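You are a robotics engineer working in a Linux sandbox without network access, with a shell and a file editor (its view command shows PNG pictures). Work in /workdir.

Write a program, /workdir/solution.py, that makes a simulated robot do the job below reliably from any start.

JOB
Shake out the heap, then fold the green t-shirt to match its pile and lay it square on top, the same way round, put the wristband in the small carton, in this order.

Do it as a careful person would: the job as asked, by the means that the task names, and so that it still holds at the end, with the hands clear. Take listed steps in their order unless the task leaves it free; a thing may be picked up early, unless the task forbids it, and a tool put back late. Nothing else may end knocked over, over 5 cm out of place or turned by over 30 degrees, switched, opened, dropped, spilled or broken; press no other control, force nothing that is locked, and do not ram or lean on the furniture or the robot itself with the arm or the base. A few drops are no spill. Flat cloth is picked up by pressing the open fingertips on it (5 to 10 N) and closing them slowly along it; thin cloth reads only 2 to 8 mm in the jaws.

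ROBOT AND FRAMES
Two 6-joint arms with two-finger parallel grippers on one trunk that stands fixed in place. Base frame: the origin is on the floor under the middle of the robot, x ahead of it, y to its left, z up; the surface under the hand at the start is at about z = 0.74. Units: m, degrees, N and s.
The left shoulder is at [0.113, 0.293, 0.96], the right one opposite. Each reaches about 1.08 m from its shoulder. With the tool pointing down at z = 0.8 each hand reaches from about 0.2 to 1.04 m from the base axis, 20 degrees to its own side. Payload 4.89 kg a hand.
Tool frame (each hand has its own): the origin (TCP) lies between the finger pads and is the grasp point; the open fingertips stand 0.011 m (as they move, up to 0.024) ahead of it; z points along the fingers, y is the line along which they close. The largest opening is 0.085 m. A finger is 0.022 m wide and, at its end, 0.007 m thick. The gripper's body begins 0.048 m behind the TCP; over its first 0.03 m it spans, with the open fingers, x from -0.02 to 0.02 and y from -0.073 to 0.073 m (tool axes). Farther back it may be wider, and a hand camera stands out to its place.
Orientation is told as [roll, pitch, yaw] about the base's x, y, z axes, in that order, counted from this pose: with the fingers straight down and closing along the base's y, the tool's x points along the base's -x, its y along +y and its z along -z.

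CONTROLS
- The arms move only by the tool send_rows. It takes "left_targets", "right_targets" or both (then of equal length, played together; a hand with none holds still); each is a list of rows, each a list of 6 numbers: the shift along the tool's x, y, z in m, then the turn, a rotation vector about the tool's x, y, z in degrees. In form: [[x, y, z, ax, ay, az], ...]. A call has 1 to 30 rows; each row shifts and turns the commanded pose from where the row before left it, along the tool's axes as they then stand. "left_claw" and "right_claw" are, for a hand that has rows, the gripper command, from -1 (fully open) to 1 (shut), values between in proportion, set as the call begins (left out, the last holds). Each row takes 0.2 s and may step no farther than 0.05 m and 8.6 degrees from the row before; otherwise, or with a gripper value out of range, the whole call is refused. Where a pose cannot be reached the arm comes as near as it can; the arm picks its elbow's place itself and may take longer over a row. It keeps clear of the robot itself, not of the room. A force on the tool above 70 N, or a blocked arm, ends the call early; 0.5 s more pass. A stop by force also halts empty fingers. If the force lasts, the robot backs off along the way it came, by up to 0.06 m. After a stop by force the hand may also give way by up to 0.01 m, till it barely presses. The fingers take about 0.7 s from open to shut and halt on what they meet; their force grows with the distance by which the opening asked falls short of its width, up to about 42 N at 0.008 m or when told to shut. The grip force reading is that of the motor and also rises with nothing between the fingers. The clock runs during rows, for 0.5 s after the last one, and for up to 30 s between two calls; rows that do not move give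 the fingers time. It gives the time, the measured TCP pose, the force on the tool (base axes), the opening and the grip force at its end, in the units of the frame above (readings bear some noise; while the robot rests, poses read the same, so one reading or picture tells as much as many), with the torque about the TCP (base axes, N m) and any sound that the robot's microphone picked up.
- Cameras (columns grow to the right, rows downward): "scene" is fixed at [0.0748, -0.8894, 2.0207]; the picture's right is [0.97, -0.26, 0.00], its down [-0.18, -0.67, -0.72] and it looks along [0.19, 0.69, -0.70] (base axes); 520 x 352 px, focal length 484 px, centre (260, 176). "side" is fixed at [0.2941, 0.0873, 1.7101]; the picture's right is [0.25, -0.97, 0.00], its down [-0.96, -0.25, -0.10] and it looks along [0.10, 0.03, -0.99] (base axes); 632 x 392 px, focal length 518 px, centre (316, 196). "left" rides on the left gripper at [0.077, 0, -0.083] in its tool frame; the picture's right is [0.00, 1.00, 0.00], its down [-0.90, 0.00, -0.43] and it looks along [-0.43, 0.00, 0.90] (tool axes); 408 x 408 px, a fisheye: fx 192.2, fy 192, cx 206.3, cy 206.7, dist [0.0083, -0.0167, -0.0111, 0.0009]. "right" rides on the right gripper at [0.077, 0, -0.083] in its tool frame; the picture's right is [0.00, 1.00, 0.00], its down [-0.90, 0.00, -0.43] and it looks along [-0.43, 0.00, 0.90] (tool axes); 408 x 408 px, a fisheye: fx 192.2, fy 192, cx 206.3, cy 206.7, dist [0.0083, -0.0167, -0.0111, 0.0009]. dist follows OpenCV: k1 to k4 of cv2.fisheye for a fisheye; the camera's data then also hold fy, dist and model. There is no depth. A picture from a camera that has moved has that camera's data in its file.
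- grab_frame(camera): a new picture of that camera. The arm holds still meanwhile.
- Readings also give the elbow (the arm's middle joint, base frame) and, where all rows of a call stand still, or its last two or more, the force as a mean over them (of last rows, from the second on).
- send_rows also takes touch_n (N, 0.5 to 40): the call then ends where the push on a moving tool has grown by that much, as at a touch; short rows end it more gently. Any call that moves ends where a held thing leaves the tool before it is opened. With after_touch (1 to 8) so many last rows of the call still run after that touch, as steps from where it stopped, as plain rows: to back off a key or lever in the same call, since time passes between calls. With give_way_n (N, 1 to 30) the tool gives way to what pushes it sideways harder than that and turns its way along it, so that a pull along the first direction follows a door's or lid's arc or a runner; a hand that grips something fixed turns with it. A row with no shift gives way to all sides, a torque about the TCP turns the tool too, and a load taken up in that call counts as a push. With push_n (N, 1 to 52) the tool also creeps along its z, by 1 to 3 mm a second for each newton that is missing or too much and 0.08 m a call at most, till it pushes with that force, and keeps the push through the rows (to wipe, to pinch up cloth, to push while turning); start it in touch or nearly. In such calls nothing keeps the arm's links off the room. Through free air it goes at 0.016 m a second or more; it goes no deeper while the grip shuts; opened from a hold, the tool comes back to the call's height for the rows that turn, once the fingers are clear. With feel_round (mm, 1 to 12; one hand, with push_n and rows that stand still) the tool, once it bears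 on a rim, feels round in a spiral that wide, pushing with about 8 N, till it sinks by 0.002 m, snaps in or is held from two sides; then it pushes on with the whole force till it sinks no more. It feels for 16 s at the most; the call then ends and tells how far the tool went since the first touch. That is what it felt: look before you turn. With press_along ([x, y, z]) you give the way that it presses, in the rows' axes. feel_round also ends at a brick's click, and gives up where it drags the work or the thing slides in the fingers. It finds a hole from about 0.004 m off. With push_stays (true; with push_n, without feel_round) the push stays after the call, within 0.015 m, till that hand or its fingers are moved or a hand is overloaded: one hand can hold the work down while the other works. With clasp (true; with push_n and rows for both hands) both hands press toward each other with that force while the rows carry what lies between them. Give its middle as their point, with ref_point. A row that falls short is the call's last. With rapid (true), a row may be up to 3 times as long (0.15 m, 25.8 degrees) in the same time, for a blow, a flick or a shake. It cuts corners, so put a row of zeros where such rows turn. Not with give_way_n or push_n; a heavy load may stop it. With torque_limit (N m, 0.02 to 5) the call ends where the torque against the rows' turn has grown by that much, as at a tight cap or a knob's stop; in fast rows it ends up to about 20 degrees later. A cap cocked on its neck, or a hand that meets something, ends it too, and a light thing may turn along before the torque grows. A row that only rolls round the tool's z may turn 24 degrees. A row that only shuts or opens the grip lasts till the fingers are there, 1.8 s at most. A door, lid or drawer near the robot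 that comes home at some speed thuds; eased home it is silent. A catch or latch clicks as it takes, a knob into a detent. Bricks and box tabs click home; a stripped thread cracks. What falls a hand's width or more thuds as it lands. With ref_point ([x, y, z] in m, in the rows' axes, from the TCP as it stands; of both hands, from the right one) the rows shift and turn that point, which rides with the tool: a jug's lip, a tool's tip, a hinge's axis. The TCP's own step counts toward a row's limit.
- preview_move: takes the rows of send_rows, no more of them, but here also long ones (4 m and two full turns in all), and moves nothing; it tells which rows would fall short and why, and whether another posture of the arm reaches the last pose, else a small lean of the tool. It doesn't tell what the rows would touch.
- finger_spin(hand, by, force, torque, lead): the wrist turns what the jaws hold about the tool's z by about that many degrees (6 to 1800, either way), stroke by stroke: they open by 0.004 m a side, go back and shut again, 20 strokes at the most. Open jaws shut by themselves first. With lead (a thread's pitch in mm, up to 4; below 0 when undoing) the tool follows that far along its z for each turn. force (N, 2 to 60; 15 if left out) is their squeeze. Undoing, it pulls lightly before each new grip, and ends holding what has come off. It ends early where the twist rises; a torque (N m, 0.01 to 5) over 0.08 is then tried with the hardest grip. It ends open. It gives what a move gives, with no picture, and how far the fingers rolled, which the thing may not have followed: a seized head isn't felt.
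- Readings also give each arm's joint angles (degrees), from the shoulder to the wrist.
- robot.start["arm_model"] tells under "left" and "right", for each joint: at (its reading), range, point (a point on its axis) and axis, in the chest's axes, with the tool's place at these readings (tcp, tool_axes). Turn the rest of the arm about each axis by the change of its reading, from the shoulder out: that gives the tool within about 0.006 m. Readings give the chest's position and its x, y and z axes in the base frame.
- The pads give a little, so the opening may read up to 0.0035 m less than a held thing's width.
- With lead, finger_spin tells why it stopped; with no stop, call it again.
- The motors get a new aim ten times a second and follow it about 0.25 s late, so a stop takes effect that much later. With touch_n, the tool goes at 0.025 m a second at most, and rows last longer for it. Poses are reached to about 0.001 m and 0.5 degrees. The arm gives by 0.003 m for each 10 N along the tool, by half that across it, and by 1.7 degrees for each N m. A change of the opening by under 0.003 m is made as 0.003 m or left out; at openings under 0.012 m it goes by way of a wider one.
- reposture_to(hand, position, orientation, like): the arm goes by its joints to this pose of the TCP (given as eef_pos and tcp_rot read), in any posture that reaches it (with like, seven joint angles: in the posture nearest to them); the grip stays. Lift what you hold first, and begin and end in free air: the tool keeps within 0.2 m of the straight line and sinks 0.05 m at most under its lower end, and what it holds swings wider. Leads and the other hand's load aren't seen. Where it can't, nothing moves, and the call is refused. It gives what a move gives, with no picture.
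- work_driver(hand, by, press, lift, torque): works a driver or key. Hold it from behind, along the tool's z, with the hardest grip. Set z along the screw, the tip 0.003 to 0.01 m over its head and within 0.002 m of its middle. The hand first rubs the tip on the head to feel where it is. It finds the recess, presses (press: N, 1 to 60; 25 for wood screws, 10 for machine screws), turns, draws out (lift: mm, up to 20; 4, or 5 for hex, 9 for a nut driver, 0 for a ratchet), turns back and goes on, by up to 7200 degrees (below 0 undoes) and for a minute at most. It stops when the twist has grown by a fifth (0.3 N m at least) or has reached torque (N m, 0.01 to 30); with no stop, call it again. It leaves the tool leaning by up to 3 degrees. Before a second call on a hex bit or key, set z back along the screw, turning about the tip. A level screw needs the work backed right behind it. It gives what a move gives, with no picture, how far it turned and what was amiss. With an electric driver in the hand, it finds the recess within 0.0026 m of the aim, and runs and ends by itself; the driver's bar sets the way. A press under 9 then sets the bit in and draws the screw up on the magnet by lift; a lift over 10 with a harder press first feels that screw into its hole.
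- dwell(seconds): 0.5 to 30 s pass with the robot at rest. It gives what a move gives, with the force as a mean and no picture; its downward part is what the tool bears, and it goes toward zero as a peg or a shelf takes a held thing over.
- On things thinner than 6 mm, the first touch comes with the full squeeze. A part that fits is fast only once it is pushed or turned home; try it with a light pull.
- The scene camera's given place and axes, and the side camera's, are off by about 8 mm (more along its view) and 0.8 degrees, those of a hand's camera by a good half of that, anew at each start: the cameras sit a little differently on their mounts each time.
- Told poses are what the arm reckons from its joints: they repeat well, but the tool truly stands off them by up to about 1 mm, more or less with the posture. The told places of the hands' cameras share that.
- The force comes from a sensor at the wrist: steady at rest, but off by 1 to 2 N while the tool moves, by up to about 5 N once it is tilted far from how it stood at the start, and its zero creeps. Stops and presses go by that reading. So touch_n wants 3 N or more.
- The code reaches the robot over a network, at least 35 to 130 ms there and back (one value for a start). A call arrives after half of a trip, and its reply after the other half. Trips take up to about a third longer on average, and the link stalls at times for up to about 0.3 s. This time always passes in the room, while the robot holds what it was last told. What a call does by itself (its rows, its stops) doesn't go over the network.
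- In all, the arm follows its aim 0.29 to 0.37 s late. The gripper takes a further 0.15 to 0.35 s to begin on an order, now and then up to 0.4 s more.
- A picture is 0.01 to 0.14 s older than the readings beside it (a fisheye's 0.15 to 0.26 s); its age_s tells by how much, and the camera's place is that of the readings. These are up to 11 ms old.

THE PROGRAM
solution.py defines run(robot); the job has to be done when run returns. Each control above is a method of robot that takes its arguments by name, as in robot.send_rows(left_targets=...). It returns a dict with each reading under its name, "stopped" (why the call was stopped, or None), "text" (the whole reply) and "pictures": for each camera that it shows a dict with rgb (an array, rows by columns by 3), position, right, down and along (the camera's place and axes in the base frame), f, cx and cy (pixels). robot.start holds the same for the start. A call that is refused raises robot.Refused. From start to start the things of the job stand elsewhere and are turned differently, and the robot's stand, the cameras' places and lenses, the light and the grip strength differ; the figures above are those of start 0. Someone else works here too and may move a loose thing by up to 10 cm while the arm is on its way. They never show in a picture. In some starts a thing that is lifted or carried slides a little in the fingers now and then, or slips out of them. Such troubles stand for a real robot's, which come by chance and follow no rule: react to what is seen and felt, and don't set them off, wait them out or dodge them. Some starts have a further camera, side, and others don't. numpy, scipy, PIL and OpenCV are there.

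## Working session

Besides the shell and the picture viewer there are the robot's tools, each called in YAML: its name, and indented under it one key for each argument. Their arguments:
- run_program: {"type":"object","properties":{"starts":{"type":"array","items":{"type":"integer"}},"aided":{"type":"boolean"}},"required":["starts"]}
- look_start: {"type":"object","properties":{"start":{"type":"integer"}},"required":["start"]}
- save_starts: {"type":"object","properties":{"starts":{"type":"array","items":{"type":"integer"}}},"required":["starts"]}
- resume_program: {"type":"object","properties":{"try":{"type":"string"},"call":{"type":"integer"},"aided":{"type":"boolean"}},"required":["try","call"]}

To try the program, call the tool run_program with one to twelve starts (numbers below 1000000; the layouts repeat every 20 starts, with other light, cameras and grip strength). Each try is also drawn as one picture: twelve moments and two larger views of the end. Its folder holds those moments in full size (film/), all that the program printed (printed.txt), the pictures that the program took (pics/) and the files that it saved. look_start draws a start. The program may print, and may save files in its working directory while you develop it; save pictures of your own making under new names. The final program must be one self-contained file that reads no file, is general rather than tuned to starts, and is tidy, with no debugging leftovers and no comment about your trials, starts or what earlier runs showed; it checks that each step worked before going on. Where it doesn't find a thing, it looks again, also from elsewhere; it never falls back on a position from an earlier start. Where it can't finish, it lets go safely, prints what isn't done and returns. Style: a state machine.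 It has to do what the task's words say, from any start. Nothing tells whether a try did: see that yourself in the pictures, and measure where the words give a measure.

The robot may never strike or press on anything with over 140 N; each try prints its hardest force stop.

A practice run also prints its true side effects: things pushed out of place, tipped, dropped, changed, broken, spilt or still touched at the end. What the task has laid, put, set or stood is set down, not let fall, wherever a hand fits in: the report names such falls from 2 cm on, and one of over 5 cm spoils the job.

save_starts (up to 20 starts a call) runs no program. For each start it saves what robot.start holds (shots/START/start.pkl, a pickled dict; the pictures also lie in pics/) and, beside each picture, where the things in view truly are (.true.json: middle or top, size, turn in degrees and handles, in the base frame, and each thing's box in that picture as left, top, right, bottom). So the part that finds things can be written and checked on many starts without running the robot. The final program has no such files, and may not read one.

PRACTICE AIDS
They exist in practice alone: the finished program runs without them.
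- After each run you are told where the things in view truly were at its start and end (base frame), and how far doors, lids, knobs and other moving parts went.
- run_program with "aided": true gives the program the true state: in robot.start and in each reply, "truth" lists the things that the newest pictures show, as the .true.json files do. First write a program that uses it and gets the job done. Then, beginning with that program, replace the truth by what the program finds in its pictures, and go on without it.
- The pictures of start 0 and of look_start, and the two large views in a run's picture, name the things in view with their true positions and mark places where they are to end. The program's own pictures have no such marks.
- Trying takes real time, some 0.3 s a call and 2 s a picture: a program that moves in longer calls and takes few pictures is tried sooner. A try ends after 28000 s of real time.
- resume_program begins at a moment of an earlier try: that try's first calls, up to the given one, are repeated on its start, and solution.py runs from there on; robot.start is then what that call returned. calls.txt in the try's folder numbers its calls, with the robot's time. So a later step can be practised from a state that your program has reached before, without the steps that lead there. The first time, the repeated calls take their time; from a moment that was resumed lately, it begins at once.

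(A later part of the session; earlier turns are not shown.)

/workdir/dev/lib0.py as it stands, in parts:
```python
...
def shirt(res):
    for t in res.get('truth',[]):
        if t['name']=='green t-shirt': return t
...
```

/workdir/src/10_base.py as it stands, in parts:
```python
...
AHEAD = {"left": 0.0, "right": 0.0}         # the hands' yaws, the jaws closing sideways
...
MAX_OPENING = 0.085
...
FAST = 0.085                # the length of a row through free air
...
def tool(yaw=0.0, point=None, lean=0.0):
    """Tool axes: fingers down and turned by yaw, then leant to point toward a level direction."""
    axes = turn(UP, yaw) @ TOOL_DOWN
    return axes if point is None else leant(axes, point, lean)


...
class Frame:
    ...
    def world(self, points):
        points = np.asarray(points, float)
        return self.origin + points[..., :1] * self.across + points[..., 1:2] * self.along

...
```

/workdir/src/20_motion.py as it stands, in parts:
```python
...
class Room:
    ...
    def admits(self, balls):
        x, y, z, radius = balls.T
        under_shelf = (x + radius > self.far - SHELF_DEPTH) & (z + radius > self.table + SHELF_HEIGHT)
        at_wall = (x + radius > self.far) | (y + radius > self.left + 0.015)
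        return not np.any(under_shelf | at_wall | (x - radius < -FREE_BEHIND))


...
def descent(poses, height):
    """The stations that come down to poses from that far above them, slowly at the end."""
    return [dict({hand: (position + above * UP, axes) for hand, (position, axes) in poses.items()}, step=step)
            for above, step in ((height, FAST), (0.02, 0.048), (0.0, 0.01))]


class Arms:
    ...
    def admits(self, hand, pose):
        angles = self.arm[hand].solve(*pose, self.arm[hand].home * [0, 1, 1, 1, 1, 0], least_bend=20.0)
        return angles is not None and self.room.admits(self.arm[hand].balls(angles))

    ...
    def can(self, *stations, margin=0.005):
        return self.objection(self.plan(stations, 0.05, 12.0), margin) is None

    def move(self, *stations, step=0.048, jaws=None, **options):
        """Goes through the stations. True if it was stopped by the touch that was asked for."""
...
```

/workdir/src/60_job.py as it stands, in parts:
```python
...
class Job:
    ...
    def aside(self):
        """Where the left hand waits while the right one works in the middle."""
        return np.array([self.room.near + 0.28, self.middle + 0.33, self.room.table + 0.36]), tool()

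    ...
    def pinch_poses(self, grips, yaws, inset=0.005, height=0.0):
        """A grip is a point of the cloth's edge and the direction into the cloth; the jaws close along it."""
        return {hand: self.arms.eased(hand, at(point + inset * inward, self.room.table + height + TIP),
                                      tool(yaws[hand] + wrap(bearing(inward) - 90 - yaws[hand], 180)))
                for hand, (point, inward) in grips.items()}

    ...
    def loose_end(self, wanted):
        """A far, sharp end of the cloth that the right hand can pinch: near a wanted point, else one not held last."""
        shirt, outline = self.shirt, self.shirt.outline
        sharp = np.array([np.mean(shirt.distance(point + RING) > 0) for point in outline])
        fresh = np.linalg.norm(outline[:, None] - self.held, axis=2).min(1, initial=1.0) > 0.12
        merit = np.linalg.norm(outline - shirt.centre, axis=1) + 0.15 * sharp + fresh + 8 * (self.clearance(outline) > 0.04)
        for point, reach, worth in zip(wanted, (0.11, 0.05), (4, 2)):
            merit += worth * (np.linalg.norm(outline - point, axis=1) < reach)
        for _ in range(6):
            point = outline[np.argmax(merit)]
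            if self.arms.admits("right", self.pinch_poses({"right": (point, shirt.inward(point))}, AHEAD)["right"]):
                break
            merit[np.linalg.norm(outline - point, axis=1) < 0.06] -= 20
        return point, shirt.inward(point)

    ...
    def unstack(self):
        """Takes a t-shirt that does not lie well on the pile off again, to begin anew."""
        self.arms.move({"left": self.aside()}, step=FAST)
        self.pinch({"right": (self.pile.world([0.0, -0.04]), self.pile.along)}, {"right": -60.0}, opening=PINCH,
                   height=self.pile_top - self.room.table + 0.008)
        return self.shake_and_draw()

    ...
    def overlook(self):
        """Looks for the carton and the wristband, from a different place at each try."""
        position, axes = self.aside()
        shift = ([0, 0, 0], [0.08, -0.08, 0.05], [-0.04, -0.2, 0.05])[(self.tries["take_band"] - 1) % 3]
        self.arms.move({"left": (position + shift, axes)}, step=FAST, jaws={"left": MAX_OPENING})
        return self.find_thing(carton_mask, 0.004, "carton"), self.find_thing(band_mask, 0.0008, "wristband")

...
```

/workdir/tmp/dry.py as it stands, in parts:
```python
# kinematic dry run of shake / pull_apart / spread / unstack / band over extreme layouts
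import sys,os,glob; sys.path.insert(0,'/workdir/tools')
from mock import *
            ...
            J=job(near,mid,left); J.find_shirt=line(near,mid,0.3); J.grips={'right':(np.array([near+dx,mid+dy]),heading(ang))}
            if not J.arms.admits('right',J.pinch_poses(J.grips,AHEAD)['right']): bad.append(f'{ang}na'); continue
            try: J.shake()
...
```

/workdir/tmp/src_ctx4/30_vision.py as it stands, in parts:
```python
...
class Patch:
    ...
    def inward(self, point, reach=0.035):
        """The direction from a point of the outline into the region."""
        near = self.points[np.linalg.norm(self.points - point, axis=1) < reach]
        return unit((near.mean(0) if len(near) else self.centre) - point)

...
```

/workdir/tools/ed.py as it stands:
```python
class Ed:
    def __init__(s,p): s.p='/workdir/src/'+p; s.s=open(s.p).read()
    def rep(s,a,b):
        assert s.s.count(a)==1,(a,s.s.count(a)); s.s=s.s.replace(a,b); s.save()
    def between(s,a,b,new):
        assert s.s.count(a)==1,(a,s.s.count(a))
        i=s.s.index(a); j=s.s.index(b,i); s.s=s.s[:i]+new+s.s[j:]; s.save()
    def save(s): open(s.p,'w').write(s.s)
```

```bash
cd /workdir; cat > tmp/e.py <<'EOF'
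import sys; sys.path.insert(0,'/workdir/tools')
from ed import Ed
e=Ed('60_job.py')
e.rep("return np.array([self.room.near + 0.28, self.middle + 0.33, self.room.table + 0.36]), tool()","return np.array([self.room.near + 0.28, self.room.left - 0.2, self.room.table + 0.36]), tool()")
e.rep('''        position, axes = self.aside()
        shift = ([0, 0, 0], [0.08, -0.08, 0.05], [-0.04, -0.2, 0.05])[(self.tries["take_band"] - 1) % 3]
        self.arms.move({"left": (position + shift, axes)}, step=FAST, jaws={"left": MAX_OPENING})''','''        x, y, z = ([0.28, 0.33, 0.36], [0.36, 0.25, 0.41], [0.24, 0.13, 0.41])[(self.tries["take_band"] - 1) % 3]
        position = np.array([self.room.near + x, self.middle + y, self.room.table + z])
        self.arms.move({"left": (position, tool())}, step=FAST, jaws={"left": MAX_OPENING})''')
e.rep('''            if self.arms.admits("right", self.pinch_poses({"right": (point, shirt.inward(point))}, AHEAD)["right"]):
                break''','''            poses = self.pinch_poses({"right": (point, shirt.inward(point))}, AHEAD)
            if self.arms.can({"left": self.aside()}, *descent(poses, 0.11), margin=0.015):
                break''')
e.rep("self.pile.world([0.0, -0.04]), self.pile.along)}","self.pile.world([0.02, 0.0]), self.pile.along)}")
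EOF
python tmp/e.py; python tools/build.py
sed -i "s/if not J.arms.admits('right',J.pinch_poses(J.grips,AHEAD)\['right'\])/if not J.arms.can({'left':J.aside()},*descent(J.pinch_poses(J.grips,AHEAD),0.11),margin=0.015)/" tmp/dry.py; python tmp/dry.py; python tmp/t14.py | cut -c1-200; grep -h "^room" runs/021*/log.txt
```

```text
1214 lines
0.23 -0.034
   shake 0.03 -0.25: ['0na', '30na', '60na', '90na', '120na', '150na']
   shake 0.35 0.32: ['0na', '30na', '60na', '90na', '120na', '150na']
   shake 0.55 0.25: ["150:right hand can't reach [0."]
0.18 -0.04
   shake 0.03 -0.25: ['0na', '30na', '60na', '90na', '120na', '150na']
   shake 0.03 0.25: ['30na', '60na', '90na', '120na', '150na']
   shake 0.03 0.32: ['0na', '30na', '60na', '90na', '120na', '150na']
   shake 0.15 -0.25: ['0na', '30na', '60na', '90na', '120na', '150na']
   shake 0.35 0.32: ['0na', '30na', '60na', '90na', '120na', '150na']
   shake 0.55 -0.25: ['0:right arm would meet the r']
0.285 0.07
   shake 0.35 0.25: ['150na']
   shake 0.55 0: ["150:right hand can't reach [0."]
   shake 0.55 0.32: ['0na', '30na', '60na', '90na', '120na', '150na']
0.285 -0.03
   shake 0.03 -0.25: ['0na', '30na', '60na', '90na', '120na', '150na']
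   shake 0.35 0.32: ['0na', '30na', '60na', '90na', '120na', '150na']
[np.float64(0.04)] (40, 2, [0.56, 0.01, 1.15]) 0.18 -0.04 (0.35, -0.429) 3 0 ok ["hands ('left', 'right')", "hands ('right', 'left')", 'lean 25']
[np.float64(0.04)] (41, 2, [0.56, 0.01, 1.15]) 0.18 -0.04 (0.363, -0.447) 7 0 ok ["hands ('left', 'right')", "hands ('right', 'left')", 'lean 25']
[np.float64(0.04)] (41, 2, [0.56, 0.0, 1.15]) 0.23 -0.045 (0.41, -0.46) 7 0 ok ["hands ('left', 'right')", "hands ('right', 'left')", 'lean 10']
[np.float64(0.04)] (41, 2, [0.56, 0.01, 1.15]) 0.18 -0.04 (0.365, -0.44) -5 0 ok ["hands ('left', 'right')", "hands ('right', 'left')", 'lean 20']
[np.float64(0.04)] (41, 2, [0.56, 0.01, 1.15]) 0.18 -0.04 (0.365, -0.44) 10 0 ok ["hands ('left', 'right')", "hands ('right', 'left')", 'lean 25']
[np.float64(0.04)] (40, 2, [0.56, 0.04, 1.15]) 0.23 -0.01 (0.44, -0.42) 26 0 ok ["hands ('left', 'right')", "hands ('right', 'left')", 'lean 5']
[np.float64(0.04)] (41, 2, [0.56, 0.01, 1.15]) 0.23 -0.04 (0.445, -0.455) -8 0 ok ["hands ('left', 'right')", "hands ('right', 'left')", 'lean 5']
[np.float64(0.04)] (41, 2, [0.6, 0.01, 1.15]) 0.285 -0.04 (0.475, -0.46) 0 0 ok ["hands ('left', 'right')", "hands ('right', 'left')", 'lean 5']
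[np.float64(0.04)] (40, 2, [0.6, 0.11, 1.15]) 0.285 0.055 (0.475, -0.35) 0 0 ok ["hands ('left', 'right')", "hands ('right', 'left')", 'lean 5']
[np.float64(0.039)] (41, 3, [0.61, 0.1, 1.15]) 0.285 0.055 (0.475, -0.35) 0 5 ok ["hands ('left', 'right')", "hands ('right', 'left')", 'lean 5']
[np.float64(0.039)] (41, 3, [0.6, 0.01, 1.15]) 0.285 -0.04 (0.475, -0.46) 0 -5 ok ["hands ('left', 'right')", "hands ('right', 'left')", 'lean 5']
room {'table': np.float64(0.73929), 'near': 0.24400000274181366, 'far': 1.0440000027418137, 'left': 0.5339999794960022} middle -0.05372877605399572 left 0.23454244956093864 pile top 0.767
room {'table': np.float64(0.7405499999999999), 'near': 0.1979999989271164, 'far': 0.9979999989271164, 'left': 0.5440000295639038} middle -0.031319010447700496 left 0.2524296925617657 pile top 0.768
room {'table': np.float64(0.74029), 'near': 0.19200000166893005, 'far': 0.9920000016689301, 'left': 0.527999997138977} middle -0.06298487843152151 left 0.1980302421832827 pile top 0.771
room {'table': np.float64(0.7395700000000001), 'near': 0.24400000274181366, 'far': 1.0440000027418137, 'left': 0.5419999957084656} middle -0.04568042347642534 left 0.23267732478081282 pile top 0.776
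room {'table': np.float64(0.7393500000000001), 'near': 0.22599999606609344, 'far': 1.0259999960660935, 'left': 0.5479999780654907} middle -0.07263538019362123 left 0.20485042242037516 pile top 0.782
room {'table': np.float64(0.7395400000000001), 'near': 0.28600001335144043, 'far': 1.0860000133514405, 'left': 0.5440000295639038} middle -0.04723886065819062 left 0.23312342385028204 pile top 0.778
room {'table': np.float64(0.73946), 'near': 0.23000000417232513, 'far': 1.0300000041723252, 'left': 0.5479999780654907} middle -0.05467717158899622 left 0.21386382571823817 pile top 0.773
room {'table': np.float64(0.74017), 'near': 0.23000000417232513, 'far': 1.0300000041723252, 'left': 0.5360000133514404} middle -0.0473995483166602 left 0.2380701632059792 pile top 0.764
room {'table': np.float64(0.73967), 'near': 0.1860000044107437, 'far': 0.9860000044107438, 'left': 0.5360000133514404} middle -0.05524700937287809 left 0.23091125055354098 pile top 0.767
room {'table': np.float64(0.73958), 'near': 0.23399999737739563, 'far': 1.0339999973773957, 'left': 0.5460000038146973} middle -0.028253290651738205 left 0.22704204939783623 pile top 0.777
room {'table': np.float64(0.7395100000000001), 'near': 0.25, 'far': 1.05, 'left': 0.5360000133514404} middle -0.06247961488805502 left 0.225421035462002 pile top 0.778
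room {'table': np.float64(0.73975), 'near': 0.23999999463558197, 'far': 1.039999994635582, 'left': 0.5419999957084656} middle -0.04316808292515949 left 0.2215897854954034 pile top 0.768
```

run_program:
  starts: [2,3,4,5,7,8,9,12,15,17,18,19]
  aided: true

```text
start 2: the program ran to its end; ended at 402 s after 205 calls; force stops 0; side effects: none; picture: runs/022_start2/film.png
truly, at the start (base frame, m): green t-shirt middle [0.505, -0.018, 0.777], its own corners (two of the hem, then the upper outer ends) [[0.493, 0.05, 0.742], [0.523, 0.006, 0.742], [0.515, -0.129, 0.741], [0.442, -0.004, 0.745]], the middle of its top edge [0.498, -0.052, 0.797], 16% lying open; wristband middle [0.443, 0.319, 0.765], turned -102.0 degrees; band carton top [0.557, 0.324, 0.744], turned -104.0 degrees; small carton middle [0.557, 0.324, 0.765], turned -104.0 degrees
truly, at the end (base frame, m): green t-shirt middle [0.693, -0.332, 0.761], its own corners (two of the hem, then the upper outer ends) [[0.597, -0.245, 0.742], [0.624, -0.226, 0.742], [0.668, -0.226, 0.75], [0.593, -0.331, 0.769]], the middle of its top edge [0.718, -0.343, 0.77], 26% lying open; wristband middle [0.443, 0.319, 0.765], turned -102.0 degrees; band carton top [0.557, 0.324, 0.744], turned -104.0 degrees; folded green t-shirt middle [0.475, -0.447, 0.771], turned -81.0 degrees; folded green t-shirt middle [0.486, -0.435, 0.75], turned -83.0 degrees
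Not done: shaking out the heap; folding the t-shirt; laying it on its pile; putting the wristband in the carton

start 3: the program ran to its end; ended at 419 s after 220 calls; force stops 0; side effects: none; picture: runs/022_start3/film.png
truly, at the start (base frame, m): green t-shirt middle [0.475, -0.042, 0.777], its own corners (two of the hem, then the upper outer ends) [[0.487, -0.11, 0.742], [0.457, -0.065, 0.742], [0.465, 0.069, 0.741], [0.538, -0.056, 0.745]], the middle of its top edge [0.482, -0.008, 0.797], 16% lying open; wristband middle [0.331, 0.339, 0.765], turned -94.0 degrees; band carton top [0.493, 0.296, 0.744], turned -70.0 degrees; small carton middle [0.493, 0.296, 0.765], turned -70.0 degrees
truly, at the end (base frame, m): green t-shirt middle [0.631, -0.14, 0.746], its own corners (two of the hem, then the upper outer ends) [[0.393, -0.325, 0.743], [0.443, -0.012, 0.742], [0.744, 0.116, 0.75], [0.771, -0.396, 0.75]], the middle of its top edge [0.714, -0.13, 0.742], 79% lying open; wristband middle [0.331, 0.339, 0.765], turned -94.0 degrees; band carton top [0.501, 0.194, 0.744], turned -76.0 degrees; folded green t-shirt middle [0.392, -0.433, 0.771], turned -90.0 degrees; folded green t-shirt middle [0.401, -0.43, 0.75], turned -93.0 degrees
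pull_apart: it slipped out of the fingers
shake: stopped in row 1 (right hand): the held thing left the tool; the commanded pose is now the measured one
Not done: shaking out the heap; folding the t-shirt; laying it on its pile; putting the wristband in the carton

start 4: the program ran to its end; ended at 418 s after 214 calls; force stops 0; side effects: none; picture: runs/022_start4/film.png
truly, at the start (base frame, m): green t-shirt middle [0.455, -0.018, 0.777], its own corners (two of the hem, then the upper outer ends) [[0.443, 0.05, 0.742], [0.473, 0.005, 0.742], [0.465, -0.129, 0.741], [0.392, -0.004, 0.745]], the middle of its top edge [0.448, -0.052, 0.797], 16% lying open; wristband middle [0.363, 0.336, 0.765], turned -88.0 degrees; band carton top [0.49, 0.327, 0.744], turned -83.0 degrees; small carton middle [0.49, 0.327, 0.765], turned -83.0 degrees
truly, at the end (base frame, m): green t-shirt middle [0.68, -0.047, 0.746], its own corners (two of the hem, then the upper outer ends) [[0.501, -0.214, 0.742], [0.785, -0.331, 0.754], [0.602, -0.024, 0.741], [0.538, 0.145, 0.743]], the middle of its top edge [0.735, 0.155, 0.753], 64% lying open; wristband middle [0.363, 0.336, 0.765], turned -88.0 degrees; band carton top [0.49, 0.327, 0.744], turned -83.0 degrees; folded green t-shirt middle [0.402, -0.443, 0.771], turned -90.0 degrees; folded green t-shirt middle [0.411, -0.441, 0.75], turned -93.0 degrees
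Not done: shaking out the heap; folding the t-shirt; laying it on its pile; putting the wristband in the carton

start 5: the program ran to its end; ended at 407 s after 211 calls; force stops 0; side effects: none; picture: runs/022_start5/film.png
truly, at the start (base frame, m): green t-shirt middle [0.405, -0.018, 0.777], its own corners (two of the hem, then the upper outer ends) [[0.393, 0.05, 0.742], [0.423, 0.005, 0.742], [0.415, -0.129, 0.741], [0.342, -0.004, 0.745]], the middle of its top edge [0.398, -0.052, 0.797], 16% lying open; wristband middle [0.314, 0.281, 0.765], turned -94.0 degrees; band carton top [0.472, 0.359, 0.744], turned -110.0 degrees; small carton middle [0.472, 0.359, 0.765], turned -110.0 degrees
truly, at the end (base frame, m): green t-shirt middle [0.488, -0.072, 0.745], its own corners (two of the hem, then the upper outer ends) [[0.672, -0.28, 0.742], [0.764, 0.057, 0.747], [0.412, 0.193, 0.744], [0.36, -0.286, 0.763]], the middle of its top edge [0.3, -0.065, 0.742], 84% lying open; wristband middle [0.314, 0.281, 0.765], turned -94.0 degrees; band carton top [0.472, 0.359, 0.744], turned -110.0 degrees; folded green t-shirt middle [0.362, -0.453, 0.771], turned -85.0 degrees; folded green t-shirt middle [0.375, -0.445, 0.75], turned -88.0 degrees
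fold_hem: the right hand can't reach [ 0.35 -0.15  0.83]
Not done: shaking out the heap; folding the t-shirt; laying it on its pile; putting the wristband in the carton

start 7: the program ran to its end; ended at 402 s after 207 calls; force stops 0; side effects: none; picture: runs/022_start7/film.png
truly, at the start (base frame, m): green t-shirt middle [0.474, -0.02, 0.775], its own corners (two of the hem, then the upper outer ends) [[0.393, -0.015, 0.742], [0.469, 0.003, 0.741], [0.491, -0.118, 0.741], [0.413, 0.053, 0.743]], the middle of its top edge [0.565, -0.073, 0.741], 17% lying open; wristband middle [0.341, 0.287, 0.765], turned -93.0 degrees; band carton top [0.465, 0.31, 0.744], turned -95.0 degrees; small carton middle [0.465, 0.31, 0.765], turned -95.0 degrees
truly, at the end (base frame, m): green t-shirt middle [0.447, -0.423, 0.795], its own corners (two of the hem, then the upper outer ends) [[0.524, -0.354, 0.787], [0.54, -0.475, 0.791], [0.538, -0.384, 0.784], [0.473, -0.403, 0.798]], the middle of its top edge [0.546, -0.36, 0.772], 30% lying open; wristband middle [0.341, 0.287, 0.765], turned -93.0 degrees; band carton top [0.466, 0.31, 0.744], turned -95.0 degrees; folded green t-shirt middle [0.436, -0.425, 0.771], turned -64.0 degrees; folded green t-shirt middle [0.443, -0.417, 0.75], turned -67.0 degrees
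Not done: laying it on its pile; putting the wristband in the carton

start 8: the program ran to its end; ended at 433 s after 205 calls; force stops 0; side effects: none; picture: runs/022_start8/film.png
truly, at the start (base frame, m): green t-shirt middle [0.455, -0.018, 0.777], its own corners (two of the hem, then the upper outer ends) [[0.443, 0.05, 0.742], [0.473, 0.005, 0.742], [0.465, -0.129, 0.741], [0.392, -0.004, 0.745]], the middle of its top edge [0.448, -0.052, 0.797], 16% lying open; wristband middle [0.342, 0.277, 0.765], turned -105.0 degrees; band carton top [0.484, 0.363, 0.744], turned -71.0 degrees; small carton middle [0.484, 0.363, 0.765], turned -71.0 degrees
truly, at the end (base frame, m): green t-shirt middle [0.674, -0.065, 0.75], its own corners (two of the hem, then the upper outer ends) [[0.571, -0.231, 0.743], [0.714, -0.334, 0.742], [0.769, 0.03, 0.768], [0.512, 0.055, 0.748]], the middle of its top edge [0.759, 0.169, 0.761], 60% lying open; wristband middle [0.342, 0.277, 0.765], turned -105.0 degrees; band carton top [0.484, 0.363, 0.744], turned -71.0 degrees; folded green t-shirt middle [0.404, -0.457, 0.771], turned -93.0 degrees; folded green t-shirt middle [0.413, -0.458, 0.75], turned -96.0 degrees
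fold_side: the left hand can't reach [ 0.72 -0.21  0.87]
fold_hem: the right hand can't reach [ 0.38 -0.16  0.83]
Not done: shaking out the heap; folding the t-shirt; laying it on its pile; putting the wristband in the carton

start 9: the program ran to its end; ended at 285 s after 181 calls; force stops 0; side effects: none; picture: runs/022_start9/film.png
truly, at the start (base frame, m): green t-shirt middle [0.474, -0.02, 0.775], its own corners (two of the hem, then the upper outer ends) [[0.393, -0.015, 0.742], [0.469, 0.003, 0.741], [0.491, -0.118, 0.741], [0.413, 0.053, 0.743]], the middle of its top edge [0.565, -0.073, 0.741], 17% lying open; wristband middle [0.358, 0.327, 0.765], turned -85.0 degrees; band carton top [0.456, 0.303, 0.744], turned -86.0 degrees; small carton middle [0.456, 0.303, 0.765], turned -86.0 degrees
truly, at the end (base frame, m): green t-shirt middle [0.419, -0.435, 0.797], its own corners (two of the hem, then the upper outer ends) [[0.503, -0.432, 0.796], [0.505, -0.503, 0.795], [0.46, -0.419, 0.79], [0.461, -0.447, 0.795]], the middle of its top edge [0.534, -0.469, 0.783], 26% lying open; wristband middle [0.358, 0.327, 0.765], turned -85.0 degrees; band carton top [0.456, 0.303, 0.744], turned -86.0 degrees; folded green t-shirt middle [0.426, -0.437, 0.771], turned -102.0 degrees; folded green t-shirt middle [0.435, -0.44, 0.75], turned -105.0 degrees
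take_band: the left hand can't reach [0.37 0.33 0.78]
take_band: the left hand can't reach [0.36 0.33 0.78]
take_band: the left hand can't reach [0.37 0.33 0.78]
take_band: the left hand can't reach [0.37 0.33 0.78]
take_band: the left hand can't reach [0.37 0.33 0.78]
take_band: the left hand can't reach [0.36 0.33 0.78]
take_band: the left hand can't reach [0.37 0.33 0.78]
take_band: the left hand can't reach [0.36 0.33 0.78]
Not done: putting the wristband in the carton

start 12: the program ran to its end; ended at 416 s after 207 calls; force stops 0; side effects: none; picture: runs/022_start12/film.png
truly, at the start (base frame, m): green t-shirt middle [0.475, -0.042, 0.777], its own corners (two of the hem, then the upper outer ends) [[0.487, -0.11, 0.742], [0.457, -0.065, 0.742], [0.465, 0.069, 0.741], [0.538, -0.056, 0.745]], the middle of its top edge [0.482, -0.008, 0.797], 16% lying open; wristband middle [0.349, 0.336, 0.765], turned -121.0 degrees; band carton top [0.512, 0.328, 0.744], turned -77.0 degrees; small carton middle [0.512, 0.328, 0.765], turned -77.0 degrees
truly, at the end (base frame, m): green t-shirt middle [0.681, -0.116, 0.747], its own corners (two of the hem, then the upper outer ends) [[0.728, 0.18, 0.742], [0.52, -0.022, 0.745], [0.678, -0.336, 0.749], [0.552, -0.054, 0.753]], the middle of its top edge [0.657, -0.299, 0.742], 51% lying open; wristband middle [0.349, 0.336, 0.765], turned -121.0 degrees; band carton top [0.512, 0.328, 0.744], turned -77.0 degrees; folded green t-shirt middle [0.414, -0.441, 0.771], turned -88.0 degrees; folded green t-shirt middle [0.423, -0.435, 0.75], turned -90.0 degrees
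fold_side: the left hand can't reach [ 0.71 -0.21  0.87]
fold_hem: the right hand can't reach [ 0.31 -0.12  0.78]
Not done: shaking out the heap; folding the t-shirt; laying it on its pile; putting the wristband in the carton

start 15: the program ran to its end; ended at 407 s after 257 calls; force stops 2, the hardest at 70 N; side effects: none; picture: runs/022_start15/film.png
truly, at the start (base frame, m): green t-shirt middle [0.424, -0.02, 0.775], its own corners (two of the hem, then the upper outer ends) [[0.343, -0.015, 0.742], [0.419, 0.003, 0.741], [0.441, -0.118, 0.741], [0.363, 0.053, 0.743]], the middle of its top edge [0.515, -0.073, 0.741], 17% lying open; wristband middle [0.335, 0.302, 0.765], turned -119.0 degrees; band carton top [0.47, 0.353, 0.744], turned -71.0 degrees; small carton middle [0.47, 0.353, 0.765], turned -71.0 degrees
truly, at the end (base frame, m): green t-shirt middle [0.546, -0.421, 0.776], its own corners (two of the hem, then the upper outer ends) [[0.527, -0.355, 0.749], [0.469, -0.528, 0.758], [0.505, -0.424, 0.747], [0.571, -0.311, 0.745]], the middle of its top edge [0.524, -0.379, 0.742], 15% lying open; wristband middle [0.335, 0.302, 0.765], turned -119.0 degrees; band carton top [0.47, 0.353, 0.744], turned -71.0 degrees; folded green t-shirt middle [0.365, -0.432, 0.771], turned -95.0 degrees; folded green t-shirt middle [0.374, -0.434, 0.75], turned -98.0 degrees
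stack: it slipped out of the fingers
shake: the cloth was missed
shake: stopped in row 3 (right hand): the held thing left the tool; the commanded pose is now the measured one
shake: the cloth was missed
shake: the cloth was missed
shake: the cloth was missed
shake: the cloth was missed
shake: the cloth was missed
shake: stopped in row 1 (right hand): the force on the tool passed its limit at 70 N (the readings are from after the stop); the commanded pose is now the measured one
shake: the cloth was missed
shake: stopped in row 1 (right hand): the held thing left the tool; the commanded pose is now the measured one
shake: the cloth was missed
shake: stopped in row 1 (right hand): the force on the tool passed its limit at 70 N (the readings are from after the stop); the commanded pose is now the measured one
shake: the cloth was missed
shake: the cloth was missed
Not done: shaking out the heap; folding the t-shirt; laying it on its pile; putting the wristband in the carton

start 17: the program ran to its end; ended at 449 s after 218 calls; force stops 0; side effects: none; picture: runs/022_start17/film.png
truly, at the start (base frame, m): green t-shirt middle [0.406, -0.04, 0.775], its own corners (two of the hem, then the upper outer ends) [[0.487, -0.045, 0.742], [0.411, -0.063, 0.741], [0.389, 0.058, 0.741], [0.467, -0.113, 0.743]], the middle of its top edge [0.315, 0.013, 0.741], 17% lying open; wristband middle [0.319, 0.274, 0.765], turned -84.0 degrees; band carton top [0.432, 0.293, 0.744], turned -81.0 degrees; small carton middle [0.432, 0.293, 0.765], turned -81.0 degrees
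truly, at the end (base frame, m): green t-shirt middle [0.499, -0.052, 0.744], its own corners (two of the hem, then the upper outer ends) [[0.761, 0.09, 0.745], [0.737, -0.254, 0.749], [0.372, -0.285, 0.748], [0.417, 0.191, 0.743]], the middle of its top edge [0.287, -0.024, 0.742], 91% lying open; wristband middle [0.319, 0.274, 0.765], turned -84.0 degrees; band carton top [0.432, 0.293, 0.744], turned -81.0 degrees; folded green t-shirt middle [0.35, -0.429, 0.771], turned -87.0 degrees
fold_hem: the right hand can't reach [ 0.32 -0.13  0.83]
Not done: shaking out the heap; folding the t-shirt; laying it on its pile; putting the wristband in the carton

start 18: the program ran to its end; ended at 437 s after 208 calls; force stops 0; side effects: none; picture: runs/022_start18/film.png
truly, at the start (base frame, m): green t-shirt middle [0.455, -0.018, 0.777], its own corners (two of the hem, then the upper outer ends) [[0.443, 0.05, 0.742], [0.473, 0.006, 0.742], [0.465, -0.129, 0.741], [0.392, -0.004, 0.745]], the middle of its top edge [0.448, -0.052, 0.797], 16% lying open; wristband middle [0.335, 0.325, 0.765], turned -90.0 degrees; band carton top [0.461, 0.325, 0.744], turned -105.0 degrees; small carton middle [0.461, 0.325, 0.765], turned -105.0 degrees
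truly, at the end (base frame, m): green t-shirt middle [0.644, -0.035, 0.747], its own corners (two of the hem, then the upper outer ends) [[0.723, -0.314, 0.75], [0.463, -0.237, 0.748], [0.433, 0.12, 0.745], [0.68, 0.008, 0.747]], the middle of its top edge [0.706, 0.183, 0.742], 73% lying open; wristband middle [0.335, 0.325, 0.765], turned -90.0 degrees; band carton top [0.461, 0.325, 0.744], turned -105.0 degrees; folded green t-shirt middle [0.423, -0.423, 0.771], turned -87.0 degrees; folded green t-shirt middle [0.433, -0.417, 0.75], turned -89.0 degrees
Not done: shaking out the heap; folding the t-shirt; laying it on its pile; putting the wristband in the carton

start 19: the program ran to its end; ended at 481 s after 239 calls; force stops 0; side effects: none; picture: runs/022_start19/film.png
truly, at the start (base frame, m): green t-shirt middle [0.474, -0.02, 0.775], its own corners (two of the hem, then the upper outer ends) [[0.393, -0.015, 0.742], [0.469, 0.003, 0.741], [0.491, -0.118, 0.741], [0.413, 0.053, 0.743]], the middle of its top edge [0.565, -0.073, 0.741], 17% lying open; wristband middle [0.317, 0.274, 0.765], turned -70.0 degrees; band carton top [0.472, 0.297, 0.744], turned -125.0 degrees; small carton middle [0.472, 0.297, 0.765], turned -125.0 degrees
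truly, at the end (base frame, m): green t-shirt middle [0.512, -0.06, 0.746], its own corners (two of the hem, then the upper outer ends) [[0.752, 0.121, 0.742], [0.769, -0.21, 0.742], [0.415, -0.29, 0.747], [0.438, -0.02, 0.75]], the middle of its top edge [0.304, -0.041, 0.742], 82% lying open; wristband middle [0.317, 0.274, 0.765], turned -70.0 degrees; band carton top [0.472, 0.297, 0.744], turned -125.0 degrees; folded green t-shirt middle [0.433, -0.463, 0.771], turned -95.0 degrees; folded green t-shirt middle [0.442, -0.465, 0.75], turned -98.0 degrees
fold_hem: the right hand can't reach [ 0.34 -0.15  0.83]
fold_hem: the right hand can't reach [ 0.34 -0.16  0.83]
fold_side: stopped in row 1 (left hand): the held thing left the tool; the commanded pose is now the measured one
Not done: shaking out the heap; folding the t-shirt; laying it on its pile; putting the wristband in the carton
```

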